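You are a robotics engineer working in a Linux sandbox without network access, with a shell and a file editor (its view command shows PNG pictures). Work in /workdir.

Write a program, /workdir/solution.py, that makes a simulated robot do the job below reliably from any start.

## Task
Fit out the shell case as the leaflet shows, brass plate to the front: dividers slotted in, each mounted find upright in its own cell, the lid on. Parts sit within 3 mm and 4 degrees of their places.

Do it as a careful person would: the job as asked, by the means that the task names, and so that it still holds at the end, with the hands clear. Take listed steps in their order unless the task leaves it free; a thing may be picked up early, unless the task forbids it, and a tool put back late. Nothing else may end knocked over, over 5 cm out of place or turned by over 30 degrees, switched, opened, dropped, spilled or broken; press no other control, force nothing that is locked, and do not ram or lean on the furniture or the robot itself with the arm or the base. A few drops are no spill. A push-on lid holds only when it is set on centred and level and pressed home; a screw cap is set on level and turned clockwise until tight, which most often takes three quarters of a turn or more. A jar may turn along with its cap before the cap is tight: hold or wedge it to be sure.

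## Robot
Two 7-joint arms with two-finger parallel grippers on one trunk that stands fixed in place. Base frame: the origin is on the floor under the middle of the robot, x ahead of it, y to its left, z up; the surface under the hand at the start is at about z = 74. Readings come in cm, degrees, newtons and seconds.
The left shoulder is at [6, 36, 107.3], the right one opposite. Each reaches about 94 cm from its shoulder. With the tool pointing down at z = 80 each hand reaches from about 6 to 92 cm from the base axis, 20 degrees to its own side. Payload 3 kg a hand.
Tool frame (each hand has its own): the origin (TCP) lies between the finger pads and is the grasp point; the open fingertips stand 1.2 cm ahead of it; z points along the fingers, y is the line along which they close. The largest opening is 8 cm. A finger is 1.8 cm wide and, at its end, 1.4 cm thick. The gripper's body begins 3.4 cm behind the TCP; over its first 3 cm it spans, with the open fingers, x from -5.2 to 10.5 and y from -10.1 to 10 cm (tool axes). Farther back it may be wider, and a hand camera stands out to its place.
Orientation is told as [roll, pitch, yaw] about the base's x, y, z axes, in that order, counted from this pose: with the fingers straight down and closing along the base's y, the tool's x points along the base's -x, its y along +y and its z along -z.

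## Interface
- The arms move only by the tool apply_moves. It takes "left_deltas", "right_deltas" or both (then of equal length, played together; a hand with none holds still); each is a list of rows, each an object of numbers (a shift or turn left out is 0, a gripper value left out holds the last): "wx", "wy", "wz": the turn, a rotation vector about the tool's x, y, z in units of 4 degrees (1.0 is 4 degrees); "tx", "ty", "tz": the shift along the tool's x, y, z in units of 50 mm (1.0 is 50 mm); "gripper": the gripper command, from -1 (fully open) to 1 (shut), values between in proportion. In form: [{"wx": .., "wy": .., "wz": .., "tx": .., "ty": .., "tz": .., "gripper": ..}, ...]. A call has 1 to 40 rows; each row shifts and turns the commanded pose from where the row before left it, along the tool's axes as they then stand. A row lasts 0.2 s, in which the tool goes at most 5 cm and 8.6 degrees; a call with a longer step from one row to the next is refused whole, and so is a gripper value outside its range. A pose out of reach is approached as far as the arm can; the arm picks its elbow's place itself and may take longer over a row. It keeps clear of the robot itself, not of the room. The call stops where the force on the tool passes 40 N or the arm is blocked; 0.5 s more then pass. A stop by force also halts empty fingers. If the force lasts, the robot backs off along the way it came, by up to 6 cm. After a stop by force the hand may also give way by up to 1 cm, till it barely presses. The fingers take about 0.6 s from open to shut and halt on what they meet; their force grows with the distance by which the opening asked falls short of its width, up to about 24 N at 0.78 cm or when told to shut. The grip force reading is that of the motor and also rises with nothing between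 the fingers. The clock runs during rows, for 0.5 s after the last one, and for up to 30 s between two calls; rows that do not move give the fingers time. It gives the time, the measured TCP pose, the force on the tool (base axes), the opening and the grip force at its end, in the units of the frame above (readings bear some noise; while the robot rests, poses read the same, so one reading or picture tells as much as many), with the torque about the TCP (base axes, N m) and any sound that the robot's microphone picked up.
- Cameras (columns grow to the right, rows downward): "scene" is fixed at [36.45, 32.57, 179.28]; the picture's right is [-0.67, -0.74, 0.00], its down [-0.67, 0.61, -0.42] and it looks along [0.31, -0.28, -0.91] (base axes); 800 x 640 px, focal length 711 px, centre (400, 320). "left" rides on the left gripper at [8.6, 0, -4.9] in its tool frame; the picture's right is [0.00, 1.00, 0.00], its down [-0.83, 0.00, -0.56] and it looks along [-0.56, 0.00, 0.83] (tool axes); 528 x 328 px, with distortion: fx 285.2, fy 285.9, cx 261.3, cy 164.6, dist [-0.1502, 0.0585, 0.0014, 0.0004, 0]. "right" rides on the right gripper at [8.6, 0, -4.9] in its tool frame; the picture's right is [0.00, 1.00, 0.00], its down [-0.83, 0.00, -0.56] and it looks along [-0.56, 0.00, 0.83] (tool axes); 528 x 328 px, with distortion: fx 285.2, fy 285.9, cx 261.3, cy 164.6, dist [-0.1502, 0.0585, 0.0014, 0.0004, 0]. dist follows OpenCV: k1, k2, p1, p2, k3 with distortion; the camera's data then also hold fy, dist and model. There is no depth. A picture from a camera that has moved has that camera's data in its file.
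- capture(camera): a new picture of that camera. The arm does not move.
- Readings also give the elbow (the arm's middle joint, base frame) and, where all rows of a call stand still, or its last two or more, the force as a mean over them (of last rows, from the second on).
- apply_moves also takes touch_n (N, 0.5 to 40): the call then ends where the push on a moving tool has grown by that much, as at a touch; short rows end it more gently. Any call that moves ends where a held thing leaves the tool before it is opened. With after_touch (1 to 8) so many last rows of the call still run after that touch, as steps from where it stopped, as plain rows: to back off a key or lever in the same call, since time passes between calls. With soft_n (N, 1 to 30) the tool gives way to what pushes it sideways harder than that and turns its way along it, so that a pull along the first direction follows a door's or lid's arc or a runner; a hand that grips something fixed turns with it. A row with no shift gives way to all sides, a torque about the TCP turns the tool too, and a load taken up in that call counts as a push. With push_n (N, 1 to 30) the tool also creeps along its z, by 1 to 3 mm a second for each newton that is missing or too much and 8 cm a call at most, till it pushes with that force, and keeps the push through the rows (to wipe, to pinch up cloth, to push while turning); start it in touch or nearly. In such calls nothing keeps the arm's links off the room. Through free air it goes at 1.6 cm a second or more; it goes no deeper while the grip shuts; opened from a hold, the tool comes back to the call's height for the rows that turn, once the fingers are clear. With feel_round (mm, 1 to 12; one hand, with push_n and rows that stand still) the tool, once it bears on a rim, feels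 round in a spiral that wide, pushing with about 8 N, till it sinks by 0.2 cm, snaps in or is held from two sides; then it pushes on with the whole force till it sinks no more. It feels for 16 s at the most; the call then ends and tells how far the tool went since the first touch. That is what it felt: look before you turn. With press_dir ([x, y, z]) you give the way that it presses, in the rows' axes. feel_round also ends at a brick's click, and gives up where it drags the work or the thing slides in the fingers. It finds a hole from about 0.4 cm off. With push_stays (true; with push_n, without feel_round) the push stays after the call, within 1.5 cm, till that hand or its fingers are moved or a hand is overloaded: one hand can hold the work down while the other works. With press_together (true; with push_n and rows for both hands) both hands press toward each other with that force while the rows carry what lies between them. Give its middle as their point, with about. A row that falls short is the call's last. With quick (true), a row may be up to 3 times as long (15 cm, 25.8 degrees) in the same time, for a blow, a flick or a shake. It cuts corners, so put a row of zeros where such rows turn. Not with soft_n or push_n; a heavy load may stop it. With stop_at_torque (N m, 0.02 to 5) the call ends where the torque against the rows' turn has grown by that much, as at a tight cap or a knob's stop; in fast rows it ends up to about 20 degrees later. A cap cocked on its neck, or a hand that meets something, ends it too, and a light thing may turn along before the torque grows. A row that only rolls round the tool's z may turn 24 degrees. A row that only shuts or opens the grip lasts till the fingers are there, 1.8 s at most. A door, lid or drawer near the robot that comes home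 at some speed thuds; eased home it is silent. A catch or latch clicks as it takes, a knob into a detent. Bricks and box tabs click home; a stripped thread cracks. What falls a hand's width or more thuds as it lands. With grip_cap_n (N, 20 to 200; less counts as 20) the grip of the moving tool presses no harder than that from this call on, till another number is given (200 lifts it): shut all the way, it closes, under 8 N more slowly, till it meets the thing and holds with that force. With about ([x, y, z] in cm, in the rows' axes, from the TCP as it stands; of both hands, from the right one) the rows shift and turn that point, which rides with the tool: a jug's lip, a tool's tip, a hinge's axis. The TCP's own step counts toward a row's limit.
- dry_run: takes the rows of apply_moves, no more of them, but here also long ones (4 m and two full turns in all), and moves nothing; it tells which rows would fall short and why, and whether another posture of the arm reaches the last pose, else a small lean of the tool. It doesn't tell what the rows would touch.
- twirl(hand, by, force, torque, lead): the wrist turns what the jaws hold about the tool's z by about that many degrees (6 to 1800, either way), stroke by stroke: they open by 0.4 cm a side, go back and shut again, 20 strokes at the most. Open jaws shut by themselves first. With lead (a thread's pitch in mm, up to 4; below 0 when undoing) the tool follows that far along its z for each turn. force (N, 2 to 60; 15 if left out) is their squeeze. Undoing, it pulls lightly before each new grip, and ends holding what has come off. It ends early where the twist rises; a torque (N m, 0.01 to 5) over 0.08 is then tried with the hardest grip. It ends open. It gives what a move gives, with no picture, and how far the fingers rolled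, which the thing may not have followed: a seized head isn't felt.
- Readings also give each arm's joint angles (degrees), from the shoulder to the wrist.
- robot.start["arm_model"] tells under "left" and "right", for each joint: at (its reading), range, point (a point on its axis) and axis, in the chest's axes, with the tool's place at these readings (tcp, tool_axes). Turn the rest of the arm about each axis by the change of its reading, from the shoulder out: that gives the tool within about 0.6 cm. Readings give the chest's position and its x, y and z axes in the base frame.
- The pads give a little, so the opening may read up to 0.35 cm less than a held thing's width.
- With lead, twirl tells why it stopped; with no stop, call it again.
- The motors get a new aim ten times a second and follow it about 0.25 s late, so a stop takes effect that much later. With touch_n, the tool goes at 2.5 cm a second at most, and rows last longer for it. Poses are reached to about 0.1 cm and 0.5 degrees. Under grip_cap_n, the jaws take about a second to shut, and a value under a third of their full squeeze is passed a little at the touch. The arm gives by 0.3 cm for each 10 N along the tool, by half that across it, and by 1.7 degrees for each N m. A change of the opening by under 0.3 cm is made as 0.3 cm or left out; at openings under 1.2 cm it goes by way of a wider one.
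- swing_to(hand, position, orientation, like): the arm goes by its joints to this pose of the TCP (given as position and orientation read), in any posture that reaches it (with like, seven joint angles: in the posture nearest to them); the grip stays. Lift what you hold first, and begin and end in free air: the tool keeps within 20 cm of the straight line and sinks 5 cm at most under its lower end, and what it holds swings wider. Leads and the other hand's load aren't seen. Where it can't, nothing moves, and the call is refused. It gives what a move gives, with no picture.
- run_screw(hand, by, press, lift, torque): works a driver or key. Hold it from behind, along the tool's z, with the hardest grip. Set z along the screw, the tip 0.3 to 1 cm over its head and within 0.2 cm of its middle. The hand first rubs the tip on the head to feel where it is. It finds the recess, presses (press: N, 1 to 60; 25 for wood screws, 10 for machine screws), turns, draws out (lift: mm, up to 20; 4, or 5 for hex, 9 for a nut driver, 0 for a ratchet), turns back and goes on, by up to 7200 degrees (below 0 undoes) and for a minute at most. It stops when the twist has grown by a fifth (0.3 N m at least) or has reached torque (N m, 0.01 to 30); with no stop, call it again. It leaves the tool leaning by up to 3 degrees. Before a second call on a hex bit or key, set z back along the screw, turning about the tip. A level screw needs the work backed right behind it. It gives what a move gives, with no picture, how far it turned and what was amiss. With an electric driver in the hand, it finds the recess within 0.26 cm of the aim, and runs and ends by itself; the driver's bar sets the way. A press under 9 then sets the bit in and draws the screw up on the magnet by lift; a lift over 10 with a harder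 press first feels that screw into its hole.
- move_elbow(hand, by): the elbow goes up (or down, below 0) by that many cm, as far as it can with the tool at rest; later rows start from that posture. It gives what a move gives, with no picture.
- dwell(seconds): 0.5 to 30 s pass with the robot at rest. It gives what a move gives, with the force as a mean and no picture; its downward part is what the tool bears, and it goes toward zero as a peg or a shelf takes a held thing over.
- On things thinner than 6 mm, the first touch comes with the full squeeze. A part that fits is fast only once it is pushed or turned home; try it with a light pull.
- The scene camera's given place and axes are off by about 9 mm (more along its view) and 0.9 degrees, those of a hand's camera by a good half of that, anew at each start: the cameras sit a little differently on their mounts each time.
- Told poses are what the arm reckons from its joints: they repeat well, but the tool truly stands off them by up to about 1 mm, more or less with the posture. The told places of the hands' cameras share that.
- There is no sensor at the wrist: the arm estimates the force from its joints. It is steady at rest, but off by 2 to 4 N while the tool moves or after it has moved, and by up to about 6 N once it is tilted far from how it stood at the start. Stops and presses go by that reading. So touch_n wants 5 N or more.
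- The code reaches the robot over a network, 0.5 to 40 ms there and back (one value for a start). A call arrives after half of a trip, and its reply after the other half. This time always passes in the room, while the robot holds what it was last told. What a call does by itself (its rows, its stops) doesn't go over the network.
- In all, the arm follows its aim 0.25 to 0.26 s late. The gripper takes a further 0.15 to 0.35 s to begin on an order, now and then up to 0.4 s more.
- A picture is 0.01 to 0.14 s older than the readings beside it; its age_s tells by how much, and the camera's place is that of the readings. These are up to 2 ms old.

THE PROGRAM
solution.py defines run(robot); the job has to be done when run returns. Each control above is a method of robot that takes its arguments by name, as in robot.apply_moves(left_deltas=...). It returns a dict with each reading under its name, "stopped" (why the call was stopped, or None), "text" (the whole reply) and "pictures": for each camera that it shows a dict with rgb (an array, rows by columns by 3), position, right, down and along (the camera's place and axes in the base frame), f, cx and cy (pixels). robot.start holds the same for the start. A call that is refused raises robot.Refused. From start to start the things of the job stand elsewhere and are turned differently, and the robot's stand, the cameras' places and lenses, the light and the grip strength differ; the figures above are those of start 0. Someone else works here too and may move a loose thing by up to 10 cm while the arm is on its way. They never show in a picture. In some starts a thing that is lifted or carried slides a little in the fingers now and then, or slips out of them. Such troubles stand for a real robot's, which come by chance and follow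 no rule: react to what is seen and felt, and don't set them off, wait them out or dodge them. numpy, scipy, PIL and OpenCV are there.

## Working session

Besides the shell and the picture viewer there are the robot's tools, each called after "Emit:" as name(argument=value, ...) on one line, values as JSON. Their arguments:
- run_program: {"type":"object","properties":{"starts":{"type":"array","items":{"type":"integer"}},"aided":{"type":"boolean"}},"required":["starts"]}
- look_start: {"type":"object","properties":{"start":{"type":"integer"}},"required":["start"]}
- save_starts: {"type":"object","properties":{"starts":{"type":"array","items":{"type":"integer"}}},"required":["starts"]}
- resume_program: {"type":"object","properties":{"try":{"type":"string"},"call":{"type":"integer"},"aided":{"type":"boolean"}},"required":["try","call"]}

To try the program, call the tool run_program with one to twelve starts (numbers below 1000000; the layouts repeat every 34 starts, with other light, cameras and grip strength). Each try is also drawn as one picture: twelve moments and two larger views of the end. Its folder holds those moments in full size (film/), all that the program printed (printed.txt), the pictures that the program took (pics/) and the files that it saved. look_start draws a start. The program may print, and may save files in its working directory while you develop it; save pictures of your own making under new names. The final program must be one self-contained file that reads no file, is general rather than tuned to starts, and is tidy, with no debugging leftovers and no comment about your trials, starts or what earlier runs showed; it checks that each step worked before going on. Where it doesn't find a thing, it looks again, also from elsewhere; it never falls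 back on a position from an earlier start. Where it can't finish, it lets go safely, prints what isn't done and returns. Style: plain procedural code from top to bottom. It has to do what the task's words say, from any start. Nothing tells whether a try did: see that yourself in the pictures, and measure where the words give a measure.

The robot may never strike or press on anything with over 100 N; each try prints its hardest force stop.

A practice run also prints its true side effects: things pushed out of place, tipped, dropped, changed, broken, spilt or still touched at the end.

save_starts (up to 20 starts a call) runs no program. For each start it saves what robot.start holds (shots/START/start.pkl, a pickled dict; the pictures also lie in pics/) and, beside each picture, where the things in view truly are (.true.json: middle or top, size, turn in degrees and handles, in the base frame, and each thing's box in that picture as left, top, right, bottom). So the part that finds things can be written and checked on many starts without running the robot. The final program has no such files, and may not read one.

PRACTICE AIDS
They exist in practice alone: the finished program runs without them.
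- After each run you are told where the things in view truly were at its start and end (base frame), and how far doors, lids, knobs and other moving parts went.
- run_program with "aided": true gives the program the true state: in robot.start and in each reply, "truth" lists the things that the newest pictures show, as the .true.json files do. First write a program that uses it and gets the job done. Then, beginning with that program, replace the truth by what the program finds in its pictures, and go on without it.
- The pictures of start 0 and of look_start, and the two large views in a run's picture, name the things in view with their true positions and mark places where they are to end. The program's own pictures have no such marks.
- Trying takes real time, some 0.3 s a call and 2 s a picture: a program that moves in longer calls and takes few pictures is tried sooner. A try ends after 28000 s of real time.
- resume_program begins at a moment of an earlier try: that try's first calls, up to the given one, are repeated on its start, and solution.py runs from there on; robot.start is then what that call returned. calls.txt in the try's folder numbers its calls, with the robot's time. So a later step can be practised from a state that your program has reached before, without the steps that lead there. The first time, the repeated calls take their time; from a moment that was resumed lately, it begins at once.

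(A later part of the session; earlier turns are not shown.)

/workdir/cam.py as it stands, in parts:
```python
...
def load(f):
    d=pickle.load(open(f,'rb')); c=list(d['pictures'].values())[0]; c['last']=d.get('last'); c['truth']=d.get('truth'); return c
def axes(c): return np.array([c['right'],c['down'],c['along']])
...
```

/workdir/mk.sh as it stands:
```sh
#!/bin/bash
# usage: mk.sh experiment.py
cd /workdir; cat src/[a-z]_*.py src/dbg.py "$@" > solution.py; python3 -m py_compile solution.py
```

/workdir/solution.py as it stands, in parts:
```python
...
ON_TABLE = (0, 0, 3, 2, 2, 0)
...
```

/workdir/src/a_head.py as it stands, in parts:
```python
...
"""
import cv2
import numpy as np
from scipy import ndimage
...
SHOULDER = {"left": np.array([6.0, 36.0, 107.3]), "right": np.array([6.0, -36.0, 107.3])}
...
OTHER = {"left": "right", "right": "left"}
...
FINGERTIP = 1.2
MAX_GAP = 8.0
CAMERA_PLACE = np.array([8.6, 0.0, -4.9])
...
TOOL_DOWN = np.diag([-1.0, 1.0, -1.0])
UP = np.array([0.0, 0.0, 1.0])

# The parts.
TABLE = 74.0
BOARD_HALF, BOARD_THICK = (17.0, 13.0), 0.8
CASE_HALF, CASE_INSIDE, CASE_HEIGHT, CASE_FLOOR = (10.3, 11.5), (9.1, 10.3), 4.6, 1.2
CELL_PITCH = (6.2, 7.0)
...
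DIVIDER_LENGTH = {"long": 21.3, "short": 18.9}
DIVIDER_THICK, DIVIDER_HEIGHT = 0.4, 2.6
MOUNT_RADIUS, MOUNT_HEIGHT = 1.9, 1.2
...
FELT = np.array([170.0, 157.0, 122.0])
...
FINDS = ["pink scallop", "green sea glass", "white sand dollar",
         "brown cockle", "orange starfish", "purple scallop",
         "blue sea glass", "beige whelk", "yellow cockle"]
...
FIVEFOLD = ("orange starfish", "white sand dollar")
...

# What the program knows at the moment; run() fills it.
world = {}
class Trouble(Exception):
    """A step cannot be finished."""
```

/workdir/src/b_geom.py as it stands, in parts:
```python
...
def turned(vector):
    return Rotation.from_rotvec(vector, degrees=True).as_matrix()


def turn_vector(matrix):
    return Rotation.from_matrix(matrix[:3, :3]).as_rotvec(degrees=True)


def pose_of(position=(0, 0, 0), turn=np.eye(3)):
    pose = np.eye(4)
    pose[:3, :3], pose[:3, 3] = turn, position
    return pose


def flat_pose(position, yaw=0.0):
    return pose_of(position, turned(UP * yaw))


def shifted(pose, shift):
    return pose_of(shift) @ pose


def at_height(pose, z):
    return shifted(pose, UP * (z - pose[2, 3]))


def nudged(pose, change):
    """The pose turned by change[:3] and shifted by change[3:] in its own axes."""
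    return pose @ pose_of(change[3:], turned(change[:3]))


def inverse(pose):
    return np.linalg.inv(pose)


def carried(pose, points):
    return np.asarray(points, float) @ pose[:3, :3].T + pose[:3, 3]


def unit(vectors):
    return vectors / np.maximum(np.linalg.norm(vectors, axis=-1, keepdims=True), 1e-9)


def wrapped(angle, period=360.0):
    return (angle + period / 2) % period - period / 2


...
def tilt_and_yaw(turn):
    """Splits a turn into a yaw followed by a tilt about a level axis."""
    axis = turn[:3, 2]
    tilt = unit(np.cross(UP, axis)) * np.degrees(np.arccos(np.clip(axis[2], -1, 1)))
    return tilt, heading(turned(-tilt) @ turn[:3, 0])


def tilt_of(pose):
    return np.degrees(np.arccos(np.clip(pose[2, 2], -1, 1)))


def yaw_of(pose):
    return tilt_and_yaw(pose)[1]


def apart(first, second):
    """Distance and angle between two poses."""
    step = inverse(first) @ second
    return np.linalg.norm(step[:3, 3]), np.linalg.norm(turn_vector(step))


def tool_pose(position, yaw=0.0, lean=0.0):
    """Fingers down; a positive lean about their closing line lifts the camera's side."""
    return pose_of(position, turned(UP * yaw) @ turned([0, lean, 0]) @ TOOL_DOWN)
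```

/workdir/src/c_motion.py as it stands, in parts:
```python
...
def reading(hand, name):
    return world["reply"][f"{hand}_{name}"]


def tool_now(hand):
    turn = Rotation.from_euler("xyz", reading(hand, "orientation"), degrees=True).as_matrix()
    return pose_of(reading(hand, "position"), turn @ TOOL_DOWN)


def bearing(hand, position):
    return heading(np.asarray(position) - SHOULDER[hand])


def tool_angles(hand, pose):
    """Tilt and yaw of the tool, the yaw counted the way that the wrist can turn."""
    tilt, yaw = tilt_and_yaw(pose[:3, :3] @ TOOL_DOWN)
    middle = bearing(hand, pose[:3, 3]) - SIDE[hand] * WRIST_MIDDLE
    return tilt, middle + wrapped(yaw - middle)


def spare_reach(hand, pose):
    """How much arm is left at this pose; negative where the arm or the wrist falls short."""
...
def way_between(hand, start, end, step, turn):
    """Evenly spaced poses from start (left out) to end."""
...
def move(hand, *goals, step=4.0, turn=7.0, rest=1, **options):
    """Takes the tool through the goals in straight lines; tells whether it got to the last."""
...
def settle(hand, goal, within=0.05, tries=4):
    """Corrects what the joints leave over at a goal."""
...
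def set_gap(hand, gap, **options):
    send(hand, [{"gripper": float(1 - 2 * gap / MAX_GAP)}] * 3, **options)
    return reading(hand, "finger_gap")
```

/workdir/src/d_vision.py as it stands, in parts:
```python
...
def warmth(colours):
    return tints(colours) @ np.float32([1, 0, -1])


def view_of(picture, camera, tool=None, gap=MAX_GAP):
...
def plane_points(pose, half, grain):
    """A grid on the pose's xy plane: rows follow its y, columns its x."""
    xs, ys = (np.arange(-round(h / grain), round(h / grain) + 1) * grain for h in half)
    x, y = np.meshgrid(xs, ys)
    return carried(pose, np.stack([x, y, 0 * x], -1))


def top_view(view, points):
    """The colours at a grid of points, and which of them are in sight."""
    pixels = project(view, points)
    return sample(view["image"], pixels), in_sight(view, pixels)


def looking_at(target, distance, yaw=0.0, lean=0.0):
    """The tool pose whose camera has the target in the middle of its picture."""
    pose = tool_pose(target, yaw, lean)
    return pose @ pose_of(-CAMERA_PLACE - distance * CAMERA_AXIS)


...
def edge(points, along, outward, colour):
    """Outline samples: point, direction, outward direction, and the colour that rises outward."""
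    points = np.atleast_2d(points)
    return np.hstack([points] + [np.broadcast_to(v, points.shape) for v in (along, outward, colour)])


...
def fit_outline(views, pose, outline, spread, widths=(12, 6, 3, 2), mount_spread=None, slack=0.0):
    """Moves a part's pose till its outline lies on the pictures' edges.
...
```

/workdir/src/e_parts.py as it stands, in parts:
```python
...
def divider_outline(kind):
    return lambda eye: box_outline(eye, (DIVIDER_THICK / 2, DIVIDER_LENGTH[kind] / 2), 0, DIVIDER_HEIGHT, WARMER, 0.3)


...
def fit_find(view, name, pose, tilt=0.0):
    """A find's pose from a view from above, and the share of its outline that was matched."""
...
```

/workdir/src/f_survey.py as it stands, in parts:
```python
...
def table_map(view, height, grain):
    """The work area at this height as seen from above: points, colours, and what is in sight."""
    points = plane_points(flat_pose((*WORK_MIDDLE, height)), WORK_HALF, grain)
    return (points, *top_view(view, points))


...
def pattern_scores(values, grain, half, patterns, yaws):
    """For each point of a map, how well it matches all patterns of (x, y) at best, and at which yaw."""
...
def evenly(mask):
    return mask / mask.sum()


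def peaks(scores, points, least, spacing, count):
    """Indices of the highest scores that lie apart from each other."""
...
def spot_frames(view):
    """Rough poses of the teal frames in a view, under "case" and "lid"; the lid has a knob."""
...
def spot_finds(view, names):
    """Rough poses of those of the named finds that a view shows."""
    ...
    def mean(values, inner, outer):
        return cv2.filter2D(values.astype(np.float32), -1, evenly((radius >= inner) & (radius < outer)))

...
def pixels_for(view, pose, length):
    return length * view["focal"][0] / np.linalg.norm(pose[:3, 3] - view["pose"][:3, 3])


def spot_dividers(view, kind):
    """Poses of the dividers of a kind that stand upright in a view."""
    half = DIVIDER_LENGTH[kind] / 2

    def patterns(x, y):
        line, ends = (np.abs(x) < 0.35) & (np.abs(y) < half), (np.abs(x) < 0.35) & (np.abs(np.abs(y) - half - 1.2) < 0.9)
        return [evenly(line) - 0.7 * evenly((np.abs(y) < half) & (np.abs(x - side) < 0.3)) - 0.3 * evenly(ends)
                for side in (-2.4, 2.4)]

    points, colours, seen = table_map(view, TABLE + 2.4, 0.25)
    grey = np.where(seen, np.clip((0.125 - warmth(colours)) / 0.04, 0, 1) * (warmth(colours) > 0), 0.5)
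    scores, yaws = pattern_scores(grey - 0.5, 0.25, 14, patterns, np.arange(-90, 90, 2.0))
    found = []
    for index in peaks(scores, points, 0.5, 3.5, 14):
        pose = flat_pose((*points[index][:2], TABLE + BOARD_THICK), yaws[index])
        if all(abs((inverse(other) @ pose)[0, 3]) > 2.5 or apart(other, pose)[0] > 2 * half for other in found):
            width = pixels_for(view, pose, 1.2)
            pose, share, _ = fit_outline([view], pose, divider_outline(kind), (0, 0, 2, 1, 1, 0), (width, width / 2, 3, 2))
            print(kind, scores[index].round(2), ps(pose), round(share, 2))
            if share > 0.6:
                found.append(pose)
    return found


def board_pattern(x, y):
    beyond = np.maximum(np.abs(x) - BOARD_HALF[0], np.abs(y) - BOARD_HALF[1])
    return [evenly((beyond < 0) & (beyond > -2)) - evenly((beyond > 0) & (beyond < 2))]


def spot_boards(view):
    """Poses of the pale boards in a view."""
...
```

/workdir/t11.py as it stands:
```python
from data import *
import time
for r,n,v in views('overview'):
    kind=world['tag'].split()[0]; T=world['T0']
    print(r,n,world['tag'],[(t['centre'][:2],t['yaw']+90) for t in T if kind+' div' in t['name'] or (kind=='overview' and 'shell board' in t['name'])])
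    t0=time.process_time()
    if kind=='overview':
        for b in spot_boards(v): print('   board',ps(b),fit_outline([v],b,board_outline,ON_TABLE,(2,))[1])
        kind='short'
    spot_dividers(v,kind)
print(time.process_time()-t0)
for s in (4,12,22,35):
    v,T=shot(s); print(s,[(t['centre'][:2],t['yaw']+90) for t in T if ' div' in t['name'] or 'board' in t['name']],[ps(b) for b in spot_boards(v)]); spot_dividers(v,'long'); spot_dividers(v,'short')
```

View /workdir/start0/pics/000_scene.png

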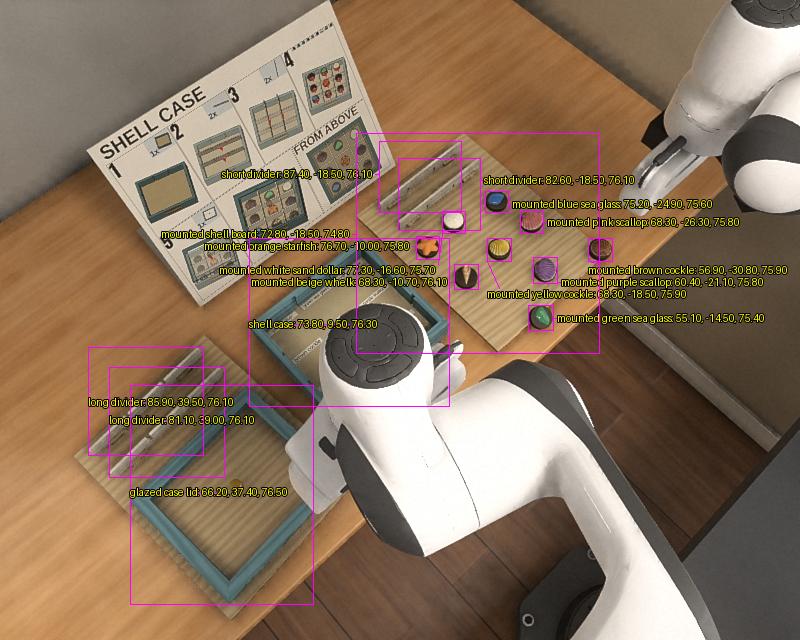

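```bash
cd /workdir && python3 - <<'E'
import re
s=open('src/d_vision.py').read()
s=s.replace("np.broadcast_to(v, points.shape) for v in (along, outward, colour)])","np.broadcast_to(v, (len(points), np.shape(v)[-1])) for v in (along, outward, colour)])")
open('src/d_vision.py','w').write(s)
E
time python3 t11.py 2>&1 | cut -c1-200 | head -120
```

```text
runs/010_start16 7 overview [([72.8, -23.5], 0.0)]
   board [72.64 -23.41 74.00 | y 0.10 t 0.00 0.00] 0.7039473684210527
short 1.0 [87.33 -23.42 74.80 | y 0.20 t 0.00 0.00] 0.99
short 1.0 [82.53 -23.39 74.80 | y -0.10 t 0.00 0.00] 0.95
short 0.53 [74.73 4.18 74.80 | y 0.15 t 0.00 0.00] 0.41
runs/010_start16 20 short overview [([82.6, -23.5], 0.0), ([87.4, -23.5], 0.0)]
short 1.0 [87.34 -23.38 74.80 | y 0.03 t 0.00 0.00] 0.99
short 0.99 [82.55 -23.43 74.80 | y 0.03 t 0.00 0.00] 0.84
runs/010_start16 21 short overview [([82.6, -23.5], 0.0), ([87.4, -23.5], 0.0)]
short 0.99 [87.36 -23.43 74.80 | y 0.14 t 0.00 0.00] 0.99
short 0.98 [82.55 -23.34 74.80 | y 0.09 t 0.00 0.00] 0.77
runs/010_start16 31 long overview [([82.4, 34.2], -1.0), ([87.2, 34.1], -1.0)]
long 1.0 [87.19 34.13 74.80 | y -0.70 t 0.00 0.00] 0.9
long 0.98 [82.39 34.19 74.80 | y -0.75 t 0.00 0.00] 0.86
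runs/010_start16 32 long overview [([82.4, 34.2], -1.0), ([87.2, 34.1], -1.0)]
long 0.99 [87.19 34.14 74.80 | y -0.80 t 0.00 0.00] 0.92
long 0.98 [82.40 34.25 74.80 | y -0.68 t 0.00 0.00] 0.77
runs/011_start1 7 overview []
   board [76.97 -25.01 74.00 | y -3.12 t 0.00 0.00] 0.7763157894736842
short 1.0 [91.64 -25.77 74.80 | y -3.12 t 0.00 0.00] 1.0
short 1.0 [86.84 -25.53 74.80 | y -3.13 t 0.00 0.00] 0.98
short 0.5 [79.91 5.00 74.80 | y -0.05 t 0.00 0.00] 0.38
runs/011_start1 20 short overview [([86.7, -25.4], -3.0), ([91.5, -25.7], -3.0)]
short 1.0 [91.58 -25.78 74.80 | y -3.10 t 0.00 0.00] 0.99
short 0.99 [86.78 -25.50 74.80 | y -3.13 t 0.00 0.00] 0.84
short 0.56 [98.06 -8.53 74.80 | y -0.78 t 0.00 0.00] 0.59
runs/011_start1 21 short overview [([86.7, -25.4], -3.0), ([91.5, -25.7], -3.0)]
short 1.0 [91.62 -25.79 74.80 | y -3.05 t 0.00 0.00] 0.91
short 0.99 [86.81 -25.51 74.80 | y -3.06 t 0.00 0.00] 0.77
short 0.53 [97.86 -11.51 74.80 | y -0.20 t 0.00 0.00] 0.44
runs/011_start1 31 long overview [([85.4, 34.3], 4.0), ([90.2, 34.6], 4.0)]
long 0.99 [90.28 34.54 74.80 | y 3.82 t 0.00 0.00] 1.0
long 0.99 [85.49 34.26 74.80 | y 3.81 t 0.00 0.00] 0.87
runs/011_start1 32 long overview [([85.4, 34.3], 4.0), ([90.2, 34.6], 4.0)]
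long 0.99 [90.30 34.56 74.80 | y 3.82 t 0.00 0.00] 0.98
long 0.99 [85.50 34.25 74.80 | y 3.83 t 0.00 0.00] 0.84
runs/011_start8 7 overview [([72.8, -23.5], 0.0)]
   board [72.72 -23.51 74.00 | y -0.19 t 0.00 0.00] 0.7346938775510204
short 1.0 [87.50 -23.51 74.80 | y -0.27 t 0.00 0.00] 0.99
short 0.98 [82.70 -23.49 74.80 | y -0.28 t 0.00 0.00] 0.94
short 0.55 [75.48 4.34 74.80 | y -4.74 t 0.00 0.00] 0.21
runs/011_start8 20 short overview [([82.6, -23.5], 0.0), ([87.4, -23.5], 0.0)]
short 1.0 [87.42 -23.48 74.80 | y -0.18 t 0.00 0.00] 0.95
short 1.0 [82.61 -23.51 74.80 | y -0.17 t 0.00 0.00] 0.76
runs/011_start8 21 short overview [([82.6, -23.5], 0.0), ([87.4, -23.5], 0.0)]
short 0.99 [87.44 -23.53 74.80 | y -0.12 t 0.00 0.00] 0.91
short 0.96 [82.62 -23.53 74.80 | y -0.20 t 0.00 0.00] 0.66
runs/011_start8 31 long overview [([81.6, 33.3], -3.0), ([86.4, 33.1], -3.0)]
long 0.99 [86.33 33.02 74.80 | y -2.77 t 0.00 0.00] 0.97
long 0.99 [81.54 33.23 74.80 | y -2.87 t 0.00 0.00] 0.84
long 0.51 [94.89 14.04 74.80 | y 12.66 t 0.00 0.00] 0.56
runs/011_start8 32 long overview [([81.6, 33.3], -3.0), ([86.4, 33.1], -3.0)]
long 0.99 [81.57 33.17 74.80 | y -2.76 t 0.00 0.00] 0.74
long 0.99 [86.38 32.94 74.80 | y -2.75 t 0.00 0.00] 0.92
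runs/011_start64 7 overview []
   board [72.77 -13.52 74.00 | y -0.03 t 0.00 0.00] 0.7278911564625851
short 1.0 [87.48 -13.54 74.80 | y 0.14 t 0.00 0.00] 1.0
short 0.93 [82.68 -13.54 74.80 | y 0.03 t 0.00 0.00] 0.97
short 0.53 [92.11 22.76 74.80 | y -2.42 t 0.00 0.00] 0.55
short 0.5 [75.52 14.28 74.80 | y -4.34 t 0.00 0.00] 0.21
runs/011_start64 20 short overview [([82.6, -13.5], 0.0), ([87.4, -13.5], 0.0)]
short 0.99 [87.44 -13.41 74.80 | y 0.11 t 0.00 0.00] 0.96
short 0.98 [82.64 -13.39 74.80 | y 0.02 t 0.00 0.00] 0.84
runs/011_start64 21 short overview [([82.6, -13.5], 0.0), ([87.4, -13.5], 0.0)]
short 0.99 [87.45 -13.36 74.80 | y 0.03 t 0.00 0.00] 0.92
short 0.95 [82.64 -13.34 74.80 | y 0.00 t 0.00 0.00] 0.75
runs/011_start64 31 long overview [([81.0, 41.9], -5.0), ([85.7, 41.5], -5.0)]
long 0.98 [81.06 41.88 74.80 | y -5.41 t 0.00 0.00] 0.85
long 0.98 [85.84 41.41 74.80 | y -5.39 t 0.00 0.00] 0.99
long 0.55 [92.57 28.88 74.80 | y -1.68 t 0.00 0.00] 0.6
runs/011_start64 32 long overview [([81.0, 41.9], -5.0), ([85.7, 41.5], -5.0)]
long 0.98 [85.83 41.41 74.80 | y -5.36 t 0.00 0.00] 0.97
long 0.98 [81.03 41.87 74.80 | y -5.37 t 0.00 0.00] 0.85
1.331899883000002
4 [([80.6, 35.2], 0.0), ([82.6, -23.5], 0.0), ([85.4, 35.2], 0.0), ([87.4, -23.5], 0.0), ([72.8, -23.5], 0.0)] ['[72.79 -23.70 74.00 | y 0.09 t 0.00 0.00]', '[69.83 35.42 74.00 | y 0.03 t 0.00 0.00]']
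long 0.99 [85.56 35.34 74.80 | y -0.12 t 0.00 0.00] 0.91
long 0.95 [80.70 35.41 74.80 | y -0.08 t 0.00 0.00] 0.9
long 0.9 [82.57 -24.92 74.80 | y -0.24 t 0.00 0.00] 0.88
long 0.89 [87.37 -24.92 74.80 | y -0.36 t 0.00 0.00] 0.81
long 0.62 [82.78 5.45 74.80 | y -3.98 t 0.00 0.00] 0.38
long 0.6 [75.96 5.44 74.80 | y -0.11 t 0.00 0.00] 0.48
short 0.99 [82.58 -23.67 74.80 | y -0.19 t 0.00 0.00] 0.94
short 0.99 [87.39 -23.57 74.80 | y -0.17 t 0.00 0.00] 0.89
short 0.85 [85.55 34.08 74.80 | y -0.15 t 0.00 0.00] 0.84
short 0.84 [80.71 34.06 74.80 | y -0.17 t 0.00 0.00] 0.84
12 [([86.1, 34.6], -2.0), ([87.6, -23.5], 0.0), ([90.9, 34.4], -2.0), ([92.4, -23.5], 0.0), ([77.8, -23.5], 0.0)] ['[77.89 -23.67 74.00 | y 0.24 t 0.00 0.00]']
long 0.99 [86.24 34.67 74.80 | y -2.64 t 0.00 0.00] 0.9
long 0.99 [91.03 34.40 74.80 | y -2.70 t 0.00 0.00] 0.92
long 0.92 [87.49 -24.72 74.80 | y -0.27 t 0.00 0.00] 0.88
long 0.92 [92.26 -24.80 74.80 | y -0.34 t 0.00 0.00] 0.77
long 0.65 [74.55 5.46 74.80 | y 0.68 t 0.00 0.00] 0.69
long 0.64 [87.12 5.46 74.80 | y -0.27 t 0.00 0.00] 0.46
short 1.0 [92.28 -23.54 74.80 | y -0.13 t 0.00 0.00] 0.92
short 0.99 [87.50 -23.47 74.80 | y -0.27 t 0.00 0.00] 0.97
short 0.86 [86.30 35.89 74.80 | y -2.55 t 0.00 0.00] 0.84
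short 0.86 [91.09 35.59 74.80 | y -2.58 t 0.00 0.00] 0.86
short 0.64 [87.11 4.37 74.80 | y -0.32 t 0.00 0.00] 0.43
22 [([82.6, 32.5], 0.0), ([82.6, -23.5], 0.0), ([87.4, 32.5], 0.0), ([87.4, -23.5], 0.0), ([72.8, -23.5], 0.0)] ['[72.83 -23.68 74.00 | y -0.03 t 0.00 0.00]', '[72.78 32.48 74.00 | y 0.04 t 0.00 0.00]
long 0.98 [87.46 32.55 74.80 | y -0.08 t 0.00 0.00] 0.93
long 0.95 [82.64 32.49 74.80 | y 0.01 t 0.00 0.00] 0.91
long 0.9 [87.39 -24.92 74.80 | y -0.02 t 0.00 0.00] 0.81
long 0.9 [82.59 -24.85 74.80 | y -0.16 t 0.00 0.00] 0.91
long 0.61 [82.16 5.38 74.80 | y -0.12 t 0.00 0.00] 0.47
short 0.99 [87.39 -23.65 74.80 | y 0.01 t 0.00 0.00] 0.86
short 0.98 [82.59 -23.58 74.80 | y -0.13 t 0.00 0.00] 0.97
short 0.83 [87.46 33.74 74.80 | y -0.11 t 0.00 0.00] 0.85
short 0.8 [82.65 33.73 74.80 | y 0.03 t 0.00 0.00] 0.84
35 [([85.4, 34.3], 4.0), ([86.7, -25.4], -3.0), ([90.2, 34.6], 4.0), ([91.5, -25.7], -3.0), ([75.7, 33.7], 4.0)] ['[76.87 -24.83 74.00 | y -3.03 t 0.00 0.00]', '[75.61 34.05 74.00 | y 3.70 t 0.00 0.00
long 0.97 [90.19 34.53 74.80 | y 3.81 t 0.00 0.00] 0.9
long 0.95 [85.40 34.23 74.80 | y 3.85 t 0.00 0.00] 0.99
long 0.92 [91.70 -24.39 74.80 | y -2.94 t 0.00 0.00] 0.8
long 0.91 [86.90 -24.12 74.80 | y -3.09 t 0.00 0.00] 0.87
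short 0.99 [91.63 -25.60 74.80 | y -2.88 t 0.00 0.00] 0.88
short 0.99 [86.84 -25.31 74.80 | y -3.01 t 0.00 0.00] 1.0
short 0.91 [90.26 33.72 74.80 | y 3.75 t 0.00 0.00] 0.88
short 0.9 [85.49 33.05 74.80 | y 3.87 t 0.00 0.00] 0.94
real	0m43.052s
user	0m42.074s
sys	0m0.310s
```

```bash
cd /workdir && python3 - <<'E'
s=open('src/f_survey.py').read()
a=s.index('def spot_dividers'); b=s.index('def board_pattern')
s=s[:a]+'''def divider_patterns(kind):
    def patterns(x, y):
        beyond = np.abs(y) - DIVIDER_LENGTH[kind] / 2
        line, ends = (np.abs(x) < 0.35) & (beyond < 0), (np.abs(x) < 0.35) & (np.abs(beyond - 1.2) < 0.9)
        return [evenly(line) - 0.7 * evenly((beyond < 0) & (np.abs(x - side) < 0.3)) - 0.3 * evenly(ends)
                for side in (-2.4, 2.4)]
    return patterns


def spot_dividers(view, kind):
    """Poses of the dividers of a kind that stand upright in their holders, the nearest first."""
    points, colours, seen = table_map(view, TABLE + 2.4, 0.25)
    grey = np.where(seen, np.clip((0.125 - warmth(colours)) / 0.04, 0, 1) * (warmth(colours) > 0) - 0.5, 0)
    matches = {each: pattern_scores(grey, 0.25, 14, divider_patterns(each), np.arange(-90, 90, 2.0))
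               for each in DIVIDER_LENGTH}
    scores, yaws = matches[kind]
    best = np.max([match[0] for match in matches.values()], 0)
    tried, found = [], []
    for index in peaks(best, points, 0.75, 3.5, 14):
        pose = flat_pose((*points[index][:2], TABLE + BOARD_THICK), yaws[index])
        if any(abs((inverse(other) @ pose)[0, 3]) < 2.5 and apart(other, pose)[0] < 15 for other in tried):
            continue
        tried.append(pose)
        width = pixels_for(view, pose, 1.2)
        pose, share, _ = fit_outline([view], pose, divider_outline(kind), (0, 0, 2, 1, 1, 0), (width, width / 2, 3, 2))
        if scores[index] == best[index] and share > 0.6 and beyond_edge(world["case"], CASE_HALF, pose[:3, 3]) > 0:
            found.append(pose)
    return sorted(found, key=lambda pose: pose[0, 3])


'''+s[b:]
open('src/f_survey.py','w').write(s)
s=open('src/b_geom.py').read()
s=s.replace('''def tool_pose(''','''def beyond_edge(pose, half, points):
    """How far points lie outside a rectangle, as seen from above; negative inside."""
    over = np.abs(carried(inverse(pose), points)[..., :2]) - half
    return np.linalg.norm(np.maximum(over, 0), axis=-1) + np.minimum(over.max(-1), 0)


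def tool_pose(''')
open('src/b_geom.py','w').write(s)
E
cat >> src/c_motion.py <<'E'

def creep(hand, goal, step=0.3, turn=0.5):
    """Goes on in short steps, each making up for the last one's error; False at a touch."""
    planned = tool_now(hand)
    for target in way_between(hand, planned, goal, step, turn):
        error = inverse(tool_now(hand)) @ planned
        if error[2, 3] > 0.25:
            return False
        aim = nudged(world["aim"][hand] @ inverse(planned) @ target, 0.8 * np.r_[turn_vector(error), error[:3, 3]])
        if not move(hand, aim, touch_n=TOUCH):
            return False
        planned = target
    return True


def rise(hand, height, step=1.0):
    """Straight up to a height, if the hand is below it."""
    aim = world["aim"][hand]
    return aim[2, 3] >= height or move(hand, at_height(aim, height), step=step)


def park(hand):
    place = tool_pose((42, SIDE[hand] * 40, 100))
    if apart(world["aim"][hand], place)[0] > 1:
        rise(hand, CLEAR + 4, step=3)
        move(hand, place)


def travel(hand, goal, height=CLEAR, step=4.0):
    """Up, over and down to a goal, with the other hand out of the way."""
    park(OTHER[hand])
    start = world["aim"][hand]
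    way = [at_height(pose, height) for pose in (start, goal) if pose[2, 3] < height - 0.01]
    return move(hand, *way, goal, step=step, rest=3)


def nearer_hand(point):
    return "left" if point[1] > 0 else "right"

E
python3 - <<'E'
s=open('/workdir/src/a_head.py').read()
s=s.replace('''UP = np.array([0.0, 0.0, 1.0])
''','''UP = np.array([0.0, 0.0, 1.0])
TOUCH = 6.0
''').replace('''TABLE = 74.0
''','''TABLE = 74.0
CLEAR = TABLE + 10
''')
open('/workdir/src/a_head.py','w').write(s)
E
cat > src/g_looks.py <<'E'

# ---------------------------------------------------------------- looking for things

def look_from_afar(hand, point, distance, yaw=0.0, lean=12.0):
    """A view of a point, from as far over it as the arm reaches."""
    pose = looking_at(point, distance, yaw, lean)
    back = unit((SHOULDER[hand] - pose[:3, 3]) * (1, 1, 0))
    for _ in range(60):
        if spare_reach(hand, pose) > 1.5:
            break
        pose = shifted(pose, 0.7 * back)
    travel(hand, pose)
    return look(hand)


def look_from_above(hand, point):
    """A close view straight down on a point."""
    poses = [tool_pose((*point[:2], TABLE + 15), yaw, 22) @ pose_of(-CAMERA_PLACE) for yaw in range(-180, 180, 15)]
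    yaw = tool_angles(hand, world["aim"][hand])[1]
    travel(hand, min(poses, key=lambda pose: abs(tool_angles(hand, pose)[1] - yaw)
                     + 1000 * max(0, 2 - spare_reach(hand, pose))))
    return look(hand)


def seek(what, hand, point, spot, distance=34.0):
    """Looks at a point, then round it, then all over the table, till spot(view) finds something."""
    near = [(hand, point + offset) for offset in ((0, 0, 0), (-6, 7, 0), (4, -7, 0))]
    far = sorted((np.array([x, y, TABLE]) for x in (60, 80) for y in (-48, -24, -1, 24, 48)),
                 key=lambda place: np.linalg.norm(place - point))
    for camera, place in near + [(nearer_hand(place), place) for place in far]:
        found = spot(look_from_afar(camera, place, distance))
        if found is not None:
            return found
    raise Trouble(f"{what} is nowhere to be seen")


def case_in(view):
    """The case's pose, if the view shows it well."""
    view["screens"] = seated_dividers()
    pose, share, doubt = fit_outline([view], world["case"], case_outline, ON_TABLE, (20, 12, 6, 3, 2))
    if share < 0.7:
        for rough in spot_frames(view).values():
            rough = flat_pose(rough[:3, 3], wrapped(yaw_of(rough), 180))
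            pose, share, doubt = max((pose, share, doubt),
                                     fit_outline([view], rough, case_outline, ON_TABLE, (20, 12, 6, 3, 2)),
                                     key=lambda fit: fit[1])
    return pose if share > 0.5 and doubt.max() < 0.1 else None


def see_case(hand):
    world["case"] = seek("the case", hand, world["case"][:3, 3] + (-1, 0, 2), case_in, 28)


def check_case(view):
    """Brings the case's pose up to date from a close view; tells whether it is about where it was."""
    view["screens"] = view.get("screens", []) + seated_dividers()
    pose, share, _ = fit_outline([view], world["case"], case_outline, (0, 0, 0.2, 0.1, 0.1, 0), (10, 5, 3, 2))
    print("   check_case", view["n"], ps(inverse(world["case"]) @ pose), round(share, 2), _)
    if share < 0.5 or apart(pose, world["case"])[0] > 0.4:
        return False
    world["case"] = pose
    return True


def slot_pose(slot):
    _, place, yaw = slot
    return world["case"] @ flat_pose((*place, CASE_FLOOR), yaw)


def divider_box(kind, pose):
    return (nudged(pose, (0, 0, 0, 0, 0, DIVIDER_HEIGHT / 2)),
            (DIVIDER_THICK / 2, DIVIDER_LENGTH[kind] / 2, DIVIDER_HEIGHT / 2))


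def seated_dividers():
    return [divider_box(slot[0], slot_pose(slot)) for slot in world["slotted"]]


def calibrate(hand):
    """Finds how the hand's camera truly sits and how it tints colours, from views of the empty case."""
    turn = -SIDE[hand] * 90
    for _ in range(3):
        rough = seek("the case", hand, world["case"][:3, 3], lambda view: spot_frames(view).get("case"))
        views = [look_from_afar(hand, rough[:3, 3] + (x, y, 2), distance, yaw, lean) for x, y, distance, yaw, lean in
                 ((-3, 0, 25, 0, 12), (1, 0, 21, 0, -18), (-5, 0, 16, turn / 3, 0),
                  (0, -turn / 30, 25, turn, 10), (0, 0, 21, turn * 1.4, -15))]
        spread = (0.6, 0.6, 0.6, 0.5, 0.5, 0.5)
        case = fit_outline(views[:1], rough, case_outline, ON_TABLE, (30, 20, 12, 6))[0]
        case = fit_outline(views, case, case_outline, ON_TABLE, (14, 8, 4), spread)[0]
        world["case"], share, _ = fit_outline(views, case, empty_case_outline, ON_TABLE, (2, 1.5), spread)
        print("calibrate", hand, round(share, 2), world["mount"][hand], ps(world["case"]))
        if share > 0.75:
            colours, seen = top_view(views[0], plane_points(shifted(world["case"], UP * CASE_FLOOR), (6, 7), 0.3))
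            gains = FELT / np.median(colours[seen], 0)
            world["gains"][hand] = np.float32(gains / gains.mean())
            return
        world["mount"][hand] = np.zeros(6)
    raise Trouble("the case cannot be made out")


def beside_case(hand):
    """The middle of the stretch of table on the hand's side of the case."""
    return world["case"][:3, 3] + (0, SIDE[hand] * (CASE_HALF[1] + BOARD_HALF[1] + 4), 0)


def survey(hand):
    """Notes the board on the hand's side of the case, and the loose finds that show round it."""
    def board_in(view):
        world["finds"].update(spot_finds(view, [name for name in FINDS if name not in world["placed"]]))
        boards = [pose for pose in spot_boards(view) if SIDE[hand] * (pose - world["case"])[1, 3] > 0]
        return boards[0] if boards else None

    middle = world["boards"][hand][:3, 3] if hand in world["boards"] else beside_case(hand)
    world["boards"][hand] = seek(f"the {hand} board", hand, middle + (-3, 0, 0), board_in, 38)


# ---------------------------------------------------------------- sliding things

def shove(hand, face, distance):
    """Slides a thing along the face's x axis with open fingers, their tips at the face's middle."""
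    way = np.sign(distance)
    for lean in np.arange(0, -17, -1.0):
        start = face @ tool_pose((-1.7 * way, 0, 0), 0, lean) @ pose_of((0, 0, -FINGERTIP))
        end = shifted(start, (distance + 0.8 * way) * face[:3, 0])
        if min(spare_reach(hand, pose) for pose in (start, end)) > 0.7:
            break
    set_gap(hand, 7)
    if travel(hand, at_height(start, CLEAR - 2)) and move(hand, start, step=0.5, touch_n=TOUCH):
        move(hand, end, step=0.4, touch_n=25)
        st(hand, "shoved")
        move(hand, shifted(world["aim"][hand], -0.8 * way * face[:3, 0]), step=0.4)
    rise(hand, CLEAR)


def draw_case_near():
    """Pulls the case by its front wall to where the hands reach into all its cells."""
    hand = nearer_hand(world["case"][:3, 3])
    for _ in range(3):
        see_case(hand)
        before = world["case"][0, 3]
        distance = min(before - CASE_WORKS_AT, MOST_PULL - world["drawn"]["case"])
        if distance < 1:
            return
        shove(hand, nudged(world["case"], (0, 0, 0, -CASE_INSIDE[0], 0, CASE_HEIGHT - 1.5)), -distance)
        see_case(hand)
        world["drawn"]["case"] += before - world["case"][0, 3]
        print("case drawn", ps(world["case"]), world["drawn"])
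        if before - world["case"][0, 3] > distance - 1:
            return
E
cat > src/i_finds.py <<'E'

# ---------------------------------------------------------------- the finds

def cell_pose(name):
    row, column = divmod(FINDS.index(name), 3)
    return nudged(world["case"], (0, 0, 0, (1 - row) * CELL_PITCH[0], (1 - column) * CELL_PITCH[1], CASE_FLOOR))


def nearest_board(point):
    return min(world["boards"].values(), key=lambda board: beyond_edge(board, BOARD_HALF, point))


def off_board(pose):
    return beyond_edge(nearest_board(pose[:3, 3]), BOARD_HALF, pose[:3, 3])


def resting(pose):
    """How a find lies at this place: on a board, on the table, or leaning on a board's edge."""
    point, board = pose[:3, 3], nearest_board(pose[:3, 3])
    over = off_board(pose)
    if beyond_edge(world["case"], CASE_INSIDE, point) < 0:
        return flat_pose((*point[:2], TABLE + CASE_FLOOR), yaw_of(pose))
    if over < 0 or over > MOUNT_RADIUS:
        return flat_pose((*point[:2], TABLE + BOARD_THICK * (over < 0)), yaw_of(pose))
    downhill = unit(np.array([beyond_edge(board, BOARD_HALF, point + 0.01 * axis) - over for axis in np.eye(3)]))
    slope = np.arctan(BOARD_THICK / (over + 0.95 * MOUNT_RADIUS))
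    return pose_of((*point[:2], TABLE + MOUNT_RADIUS * np.sin(slope)),
                   turned(np.degrees(slope) * np.cross(UP, downhill)) @ turned(UP * yaw_of(pose)))


def measure_find(view, name, pose):
    """A find's pose from a view from above, if it is there."""
    for _ in range(2):
        pose, share = fit_find(view, name, resting(pose))
    print("   measure", name, view["n"], ps(pose), round(share, 2), "off %.1f" % off_board(pose)); pt(name)
    return resting(pose) if share > 0.55 else None


def locate_find(name):
    """Looks at a loose find from above, seeking it first if need be; notes its neighbours too."""
    loose = [each for each in FINDS if each not in world["placed"]]
    for _ in range(4):
        if name not in world["finds"]:
            world["finds"][name] = seek(f"the {name}", "right", beside_case("right"),
                                        lambda view: spot_finds(view, [name]).get(name))
        rough = world["finds"].pop(name)
        view = look_from_above(nearer_hand(rough[:3, 3]), rough[:3, 3])
        world["finds"].update(spot_finds(view, loose))
        if name in world["finds"] and apart(world["finds"][name], rough)[0] < 1.5:
            pose = measure_find(view, name, world["finds"].pop(name))
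            if pose is not None:
                world["finds"][name] = pose
                return pose
    raise Trouble(f"the {name} cannot be made out")


def hand_points(gap):
    """Points on the outside of the fingers, the gripper's body and its camera, in tool axes."""
    finger = [(x, side * (gap / 2 + y), z) for side in (-1, 1) for x in (-0.9, 0, 0.9)
              for y, z in ((0, 1.2), (0.7, 1.2), (1.4, 1.2), (1.4, -0.6), (1.95, -1.5), (2.5, -2.4))]
    body = [(x, y, -3.4) for x in (-2, 2) for y in range(-10, 11, 2)]
    return np.array(finger + body + [(x, y, -4.6) for x in (-5.2, 7.2, 9, 11) for y in (-2.2, 0, 2.2)])


def room_round(tool, name):
    """How far the open hand at this pose stays from the table's things, but for the named find."""
    points = carried(tool, hand_points(FIND_GAP))
    bodies = [(np.linalg.norm((points - pose[:3, 3])[:, :2], axis=1) - 2.05, TABLE + 3.4)
              for other, pose in world["finds"].items() if other != name]
    bodies += [(beyond_edge(world["case"], CASE_HALF, points), TABLE + CASE_HEIGHT)]
    bodies += [(beyond_edge(nudged(board, (0, 0, 0, HOLDERS_AHEAD, 0, 0)), HOLDERS_HALF, points), TABLE + 3.4)
               for board in world["boards"].values()]
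    over_boards = min(np.maximum(beyond_edge(board, BOARD_HALF, points), points[:, 2] - TABLE - BOARD_THICK).min()
                      for board in world["boards"].values())
    if over_boards < 0.1 or points[:, 2].min() < TABLE + 0.1:
        return -1.0
    return min(np.maximum(level, points[:, 2] - top).min() for level, top in bodies)


def find_hold(yaw):
    return tool_pose(UP * FIND_GRIP, yaw)


def ways_into_cell(name, pose):
    """Hands and grips that take a find from a pose straight to its cell, each with its merit."""
    turns = range(0, 360, 72) if name in FIVEFOLD else (0,)
    ways = []
    for hand, turn, yaw in product(SIDE, turns, CELL_YAWS):
        start = nudged(pose, (0, 0, turn, 0, 0, 0))
        pick, place = start @ find_hold(yaw), cell_pose(name) @ find_hold(yaw)
        if min(spare_reach(hand, pick), spare_reach(hand, place)) > 0.7:
            swing = abs(tool_angles(hand, pick)[1] - tool_angles(hand, place)[1])
            ways.append((min(room_round(pick, name), 0.8) - swing / 1000, hand, start, find_hold(yaw)))
    return sorted(ways, key=lambda way: -way[0])


def way_to_free_spot(name, pose):
    """A hand, a grip and a clear spot on a board from which a find can go on to its cell."""
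    grips = [(min(room_round(pose @ find_hold(yaw), name), 0.8), hand, find_hold(yaw))
             for hand in SIDE for yaw in range(0, 360, 10) if spare_reach(hand, pose @ find_hold(yaw)) > 0.7]
    if not grips:
        raise Trouble(f"the {name} is out of reach")
    _, hand, hold = max(grips, key=lambda grip: grip[0] + 0.02 * (grip[1] == nearer_hand(pose[:3, 3])))
    placers = [each for each in SIDE if any(spare_reach(each, cell_pose(name) @ find_hold(yaw)) > 0.7 for yaw in CELL_YAWS)]
    others = np.array([other[:3, 3] for each, other in world["finds"].items() if each != name] + [(0, 0, 0)])
    board = nearest_board(pose[:3, 3])
    spots = []
    for point in plane_points(nudged(board, (0, 0, 0, -5, 0, BOARD_THICK)), (9.5, 10.5), 0.5).reshape(-1, 3):
        free = min(np.linalg.norm((others - point)[:, :2], axis=1).min(), beyond_edge(world["case"], CASE_HALF, point) + 1.3)
        onward = any(spare_reach(each, tool_pose(point + UP * FIND_GRIP, bearing(each, point))) > 1.5 for each in placers)
        spots.append((min(free, 6.6) + 1.2 * onward - 0.01 * np.linalg.norm(point - pose[:3, 3]), point))
    for _, point in sorted(spots, key=lambda spot: -spot[0])[:200]:
        goals = [flat_pose(point, yaw_of(pose) + turn) for turn in sorted(range(-180, 180, 15), key=abs)]
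        for goal in goals:
            if spare_reach(hand, goal @ hold) > 0.7 and room_round(goal @ hold, name) > 0.35:
                return hand, hold, goal
    raise Trouble(f"there is no room to set the {name} down")


def take_find(hand, name, pose, hold):
    """Grips a find and lifts it; gives the tool's pose on it, or None if it was not where it had been."""
    set_gap(hand, FIND_GAP)
    hover = pose @ pose_of(UP * 3.0) @ hold
    travel(hand, hover)
    view = look(hand)
    seen, share, _ = fit_outline([view], pose, mount_outline, (0, 0, 0, 0.3, 0.3, 0), (14, 8, 4, 3))
    print("   hover", view["n"], ps(inverse(pose) @ seen), round(share, 2)); pt(name)
    if share < 0.35 or apart(seen, pose)[0] > 0.5:
        return None
    if not move(hand, seen @ pose_of(UP * 2.5) @ hold, seen @ hold, step=0.5, touch_n=TOUCH):
        st(hand, "touched")
        rise(hand, CLEAR)
        return None
    settle(hand, seen @ hold)
    gap = set_gap(hand, 0)
    st(hand, "gripped"); world["tag"] = "gripped " + name; print("   view", look(hand)["n"]); pt(name)
    if not 3.4 < gap < 4.3:
        set_gap(hand, FIND_GAP)
        rise(hand, CLEAR)
        return None
    grip = inverse(tool_now(hand)) @ seen
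    grip[1, 3] = 0
    return inverse(grip) if rise(hand, FIND_CARRY) else None


def set_find_down(hand, hold, goal):
    if travel(hand, at_height(goal @ hold, FIND_CARRY), FIND_CARRY, step=3):
        move(hand, shifted(goal @ hold, 0.8 * UP), step=1.0)
        move(hand, shifted(goal @ hold, -0.2 * UP), step=0.2, touch_n=TOUCH)
    st(hand, "set down")
    set_gap(hand, FIND_GAP)
    rise(hand, CLEAR)


def lower_into_cell(hand, name, hold):
    """Lets the held find down as far as the fingers fit into its cell, and lets it go."""
    if not travel(hand, at_height(cell_pose(name) @ hold, FIND_CARRY), FIND_CARRY, step=3):
        return False
    world["tag"] = "over cell " + name
    view = look(hand); pt(name)
    if not check_case(view):
        return False
    tips = TIPS_IN_MIDDLE if name == FINDS[4] else TIPS_AT_WALL
    goal = at_height(cell_pose(name) @ hold, TABLE + CASE_FLOOR + tips + FINGERTIP)
    move(hand, at_height(goal, TABLE + CASE_HEIGHT + FINGERTIP + 0.2), step=0.5, touch_n=TOUCH)
    settle(hand, at_height(goal, TABLE + CASE_HEIGHT + FINGERTIP + 0.2))
    ok = creep(hand, goal, step=0.4)
    settle(hand, goal, tries=2)
    st(hand, "in cell %s" % ok); print("      goal", ps(goal @ pose_of((0, 0, 0), TOOL_DOWN)))
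    set_gap(hand, max(reading(hand, "finger_gap") + 0.3, 4.0))
    st(hand, "opened")
    rise(hand, FIND_CARRY, step=0.4)
    return True


def relay_find(name, pose):
    hand, hold, goal = way_to_free_spot(name, pose)
    print("relay", name, hand, ps(goal))
    hold = take_find(hand, name, pose, hold)
    if hold is not None:
        set_find_down(hand, hold, goal)
        world["finds"][name] = goal


def tidy_finds():
    """Sets the finds that hang over a board's edge, or lie off it, flat on the board."""
    for name in FINDS:
        for _ in range(3):
            if name in world["finds"] and off_board(world["finds"][name]) < -1.2:
                break
            pose = locate_find(name)
            if off_board(pose) < -0.7:
                break
            relay_find(name, pose)


def place_find(name):
    for _ in range(6):
        pose = locate_find(name)
        ways = ways_into_cell(name, pose) if tilt_of(pose) < 1 and abs(off_board(pose)) > 0.5 else []
        if not ways or ways[0][0] < 0.1:
            relay_find(name, pose)
            continue
        merit, hand, start, hold = ways[0]
        print("place", name, hand, "merit %.2f" % merit, "yaw %.0f" % yaw_of(hold @ pose_of((0, 0, 0), TOOL_DOWN)))
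        hold = take_find(hand, name, start, hold)
        if hold is not None and lower_into_cell(hand, name, hold):
            set_gap(hand, MAX_GAP)
            world["tag"] = "verify " + name
            view = look_from_above(hand, cell_pose(name)[:3, 3])
            check_case(view)
            pose, share = fit_find(view, name, cell_pose(name))
            print("RESULT", name, ps(inverse(cell_pose(name)) @ pose), round(share, 2)); pt(name); pt("shell case")
            world["placed"].append(name)
            del world["finds"][name]
            return
    raise Trouble(f"the {name} is not in its cell")
E
python3 - <<'E'
s=open('/workdir/src/a_head.py').read()
s=s.replace('''import cv2
''','''from itertools import product

import cv2
''').replace('''CASE_HALF, CASE_INSIDE''','''HOLDERS_AHEAD, HOLDERS_HALF = 12.2, (3.6, 10.7)
CASE_HALF, CASE_INSIDE''').replace('''# What the program knows''','''# How the work is done: the case's place, the TCP's height on a part, the fingertips' in a cell.
CASE_WORKS_AT, MOST_PULL = 65.0, 9.0
FIND_GRIP, FIND_GAP, FIND_CARRY = 1.75, 4.8, TABLE + 7.2
CELL_YAWS = (38, -38, 142, -142)
TIPS_IN_MIDDLE, TIPS_AT_WALL = 0.95, 1.7

# What the program knows''')
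open('/workdir/src/a_head.py','w').write(s)
E
cat > src/dbg.py <<'E'


# ---- development shim
import pickle as _pk, base64 as _b64, zlib as _zl
_n = [0]; _calls = [0]
class _Counter:
    def __init__(self, robot): self._r = robot
    def __getattr__(self, k):
        f = getattr(self._r, k)
        if not callable(f) or isinstance(f, type): return f
        def g(*a, **kw):
            _calls[0] += 1
            return f(*a, **kw)
        return g
def _keep(): return {k: x for k, x in world.items() if k not in ("robot", "reply")}
def look(camera):
    r = world["robot"].capture(camera=camera)
    picture = r["pictures"][camera]
    v = view_of(picture, camera) if camera == "scene" else view_of(picture, camera, tool_now(camera), reading(camera, "finger_gap"))
    _n[0] += 1
    v["n"] = _n[0]
    world["truth"] = r.get("truth")
    _pk.dump(dict(picture=picture, camera=camera, tool=v["tool"], gap=v["gap"], world=_keep(), time=world["reply"]["time"], call=_calls[0]), open("v%03d.pkl" % _n[0], "wb"))
    return v
def mark(tag):
    print("MARK", tag, "call", _calls[0], "t=%.0f" % world["reply"]["time"])
    _pk.dump(dict(world=_keep(), call=_calls[0]), open("m_%s.pkl" % tag.replace(" ", "_"), "wb"))
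np.set_printoptions(precision=2, suppress=True, linewidth=160)
def ps(T):
    t, y = tilt_and_yaw(T)
    return "[%.2f %.2f %.2f | y %.2f t %.2f %.2f]" % (*T[:3, 3], y, t[0], t[1])
def st(h, tag=""):
    print("  ", tag, h, "t=%.0f" % world["reply"]["time"], ps(tool_now(h) @ pose_of((0, 0, 0), TOOL_DOWN)), "F", reading(h, "wrist_force"), "gap", reading(h, "finger_gap"), reading(h, "grasp_force"), (world["reply"]["stopped"] or "")[:60], [v for k, v in world["reply"].items() if "sound" in k or "heard" in k] or "")
def truths(name, src=None):
    return [t for t in (src or world.get("truth") or []) if name in t["name"]]
def pt(name):
    for t in truths(name): print("      T", t["name"], t["centre"], wrapped(t["yaw"] + 90), t["tilt"])
def begin(robot, state=None):
    world.update(robot=_Counter(robot), reply=robot.start, mount={c: np.zeros(6) for c in ("left", "right", "scene")}, gains={c: np.ones(3, np.float32) for c in ("left", "right", "scene")},
                 boards={}, finds={}, placed=[], slotted=[], drawn={"case": 0, "left": 0, "right": 0}, tag="")
    world["aim"] = {h: tool_now(h) for h in SIDE}
    if state:
        d = _pk.loads(_zl.decompress(_b64.b64decode(state))); world.update(d["world"]); _calls[0] = d["call"]
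E
cat > mkstate.py <<'E'
import sys,pickle,base64,zlib,glob
r=glob.glob('/workdir/runs/%s*'%sys.argv[1])[0]; t=sys.argv[2]
d=pickle.load(open('%s/%s.pkl'%(r,t if t[0]=='v' and t[1].isdigit() else 'm_'+t),'rb'))
d={'world':{k:v for k,v in d['world'].items() if k!='truth'},'call':d['call']}
open('/workdir/state.py','w').write('STATE = %r\n'%base64.b64encode(zlib.compress(pickle.dumps(d))).decode())
print(r.split('/')[-1],'call',d['call'])
E
cat > e7.py <<'E'
def run(robot):
    begin(robot)
    for h in SIDE: park(h)
    world["case"] = spot_frames(look("scene"))["case"]
    for h in SIDE:
        calibrate(h); survey(h); print("board", h, ps(world["boards"][h]), list(world["finds"]))
    mark("surveyed")
    tidy_finds()
    mark("tidied")
    draw_case_near()
    mark("drawn")
    for name in FINDS:
        place_find(name)
    for h in SIDE: park(h)
E
./mk.sh e7.py; cat runs/006_start0/calls.txt | head -5
```

```text
1 2.2 s apply_moves
2 4.1 s apply_moves
3 8.1 s apply_moves
4 8.1 s capture
5 10.2 s apply_moves
```

Emit:
run_program(starts=[0], aided=true)

```text
start 0: the program crashed; ended at 64 s after 42 calls; force stops 0; side effects: none; picture: runs/012_start0/film.png
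truly, at the start (base frame, cm): long divider middle [81.1, 39.0, 76.1], turned -84.0 degrees; short divider middle [82.6, -18.5, 76.1], turned -90.0 degrees; long divider middle [85.9, 39.5, 76.1], turned -84.0 degrees; short divider middle [87.4, -18.5, 76.1], turned -90.0 degrees; mounted pink scallop middle [68.3, -26.3, 75.8], turned -90.0 degrees; mounted green sea glass middle [55.1, -14.5, 75.4], turned -27.0 degrees; mounted white sand dollar middle [77.3, -16.6, 75.7], turned 2.0 degrees; mounted brown cockle middle [56.9, -30.8, 75.9], turned 47.0 degrees; mounted orange starfish middle [76.7, -10.0, 75.8], turned -107.0 degrees; mounted purple scallop middle [60.4, -21.1, 75.8], turned -44.0 degrees; mounted blue sea glass middle [75.2, -24.9, 75.6], turned -112.0 degrees; mounted beige whelk middle [68.3, -10.7, 76.1], turned -44.0 degrees; mounted yellow cockle middle [68.3, -18.5, 75.9], turned -113.0 degrees; glazed case lid middle [66.2, 37.4, 76.5], turned -84.0 degrees; mounted shell board middle [72.8, -18.5, 74.8], turned -90.0 degrees; shell case middle [73.8, 9.5, 76.3], turned -90.0 degrees
truly, at the end (base frame, cm): long divider middle [81.1, 39.0, 76.1], turned -84.0 degrees; short divider middle [82.6, -18.5, 76.1], turned -90.0 degrees; long divider middle [85.9, 39.5, 76.1], turned -84.0 degrees; short divider middle [87.4, -18.5, 76.1], turned -90.0 degrees; mounted pink scallop middle [68.3, -26.3, 75.8], turned -90.0 degrees; mounted green sea glass middle [55.1, -14.5, 75.4], turned -27.0 degrees; mounted white sand dollar middle [77.3, -16.6, 75.7], turned 2.0 degrees; mounted brown cockle middle [56.9, -30.8, 75.9], turned 47.0 degrees; mounted orange starfish middle [76.7, -10.0, 75.8], turned -107.0 degrees; mounted purple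 scallop middle [60.4, -21.1, 75.8], turned -44.0 degrees; mounted blue sea glass middle [75.2, -24.9, 75.6], turned -112.0 degrees; mounted beige whelk middle [68.3, -10.7, 76.1], turned -44.0 degrees; mounted yellow cockle middle [68.3, -18.5, 75.9], turned -113.0 degrees; glazed case lid middle [66.2, 37.4, 76.5], turned -84.0 degrees; case lid board middle [71.4, 38.0, 74.8], turned -84.0 degrees
calibrate left 0.98 [-0.1   0.3   0.2   0.08 -0.12 -0.09] [73.71 9.45 74.00 | y 0.19 t 0.00 0.00]
Traceback (most recent call last):
  File "solution.py", line 1183, in run
    calibrate(h); survey(h); print("board", h, ps(world["boards"][h]), list(world["finds"]))
                  ~~~~~~^^^
  File "solution.py", line 882, in survey
    world["boards"][hand] = seek(f"the {hand} board", hand, middle + (-3, 0, 0), board_in, 38)
                            ~~~~^^^^^^^^^^^^^^^^^^^^^^^^^^^^^^^^^^^^^^^^^^^^^^^^^^^^^^^^^^^^^^
  File "solution.py", line 802, in seek
    raise Trouble(f"{what} is nowhere to be seen")
<run_path>.Trouble: the left board is nowhere to be seen
```

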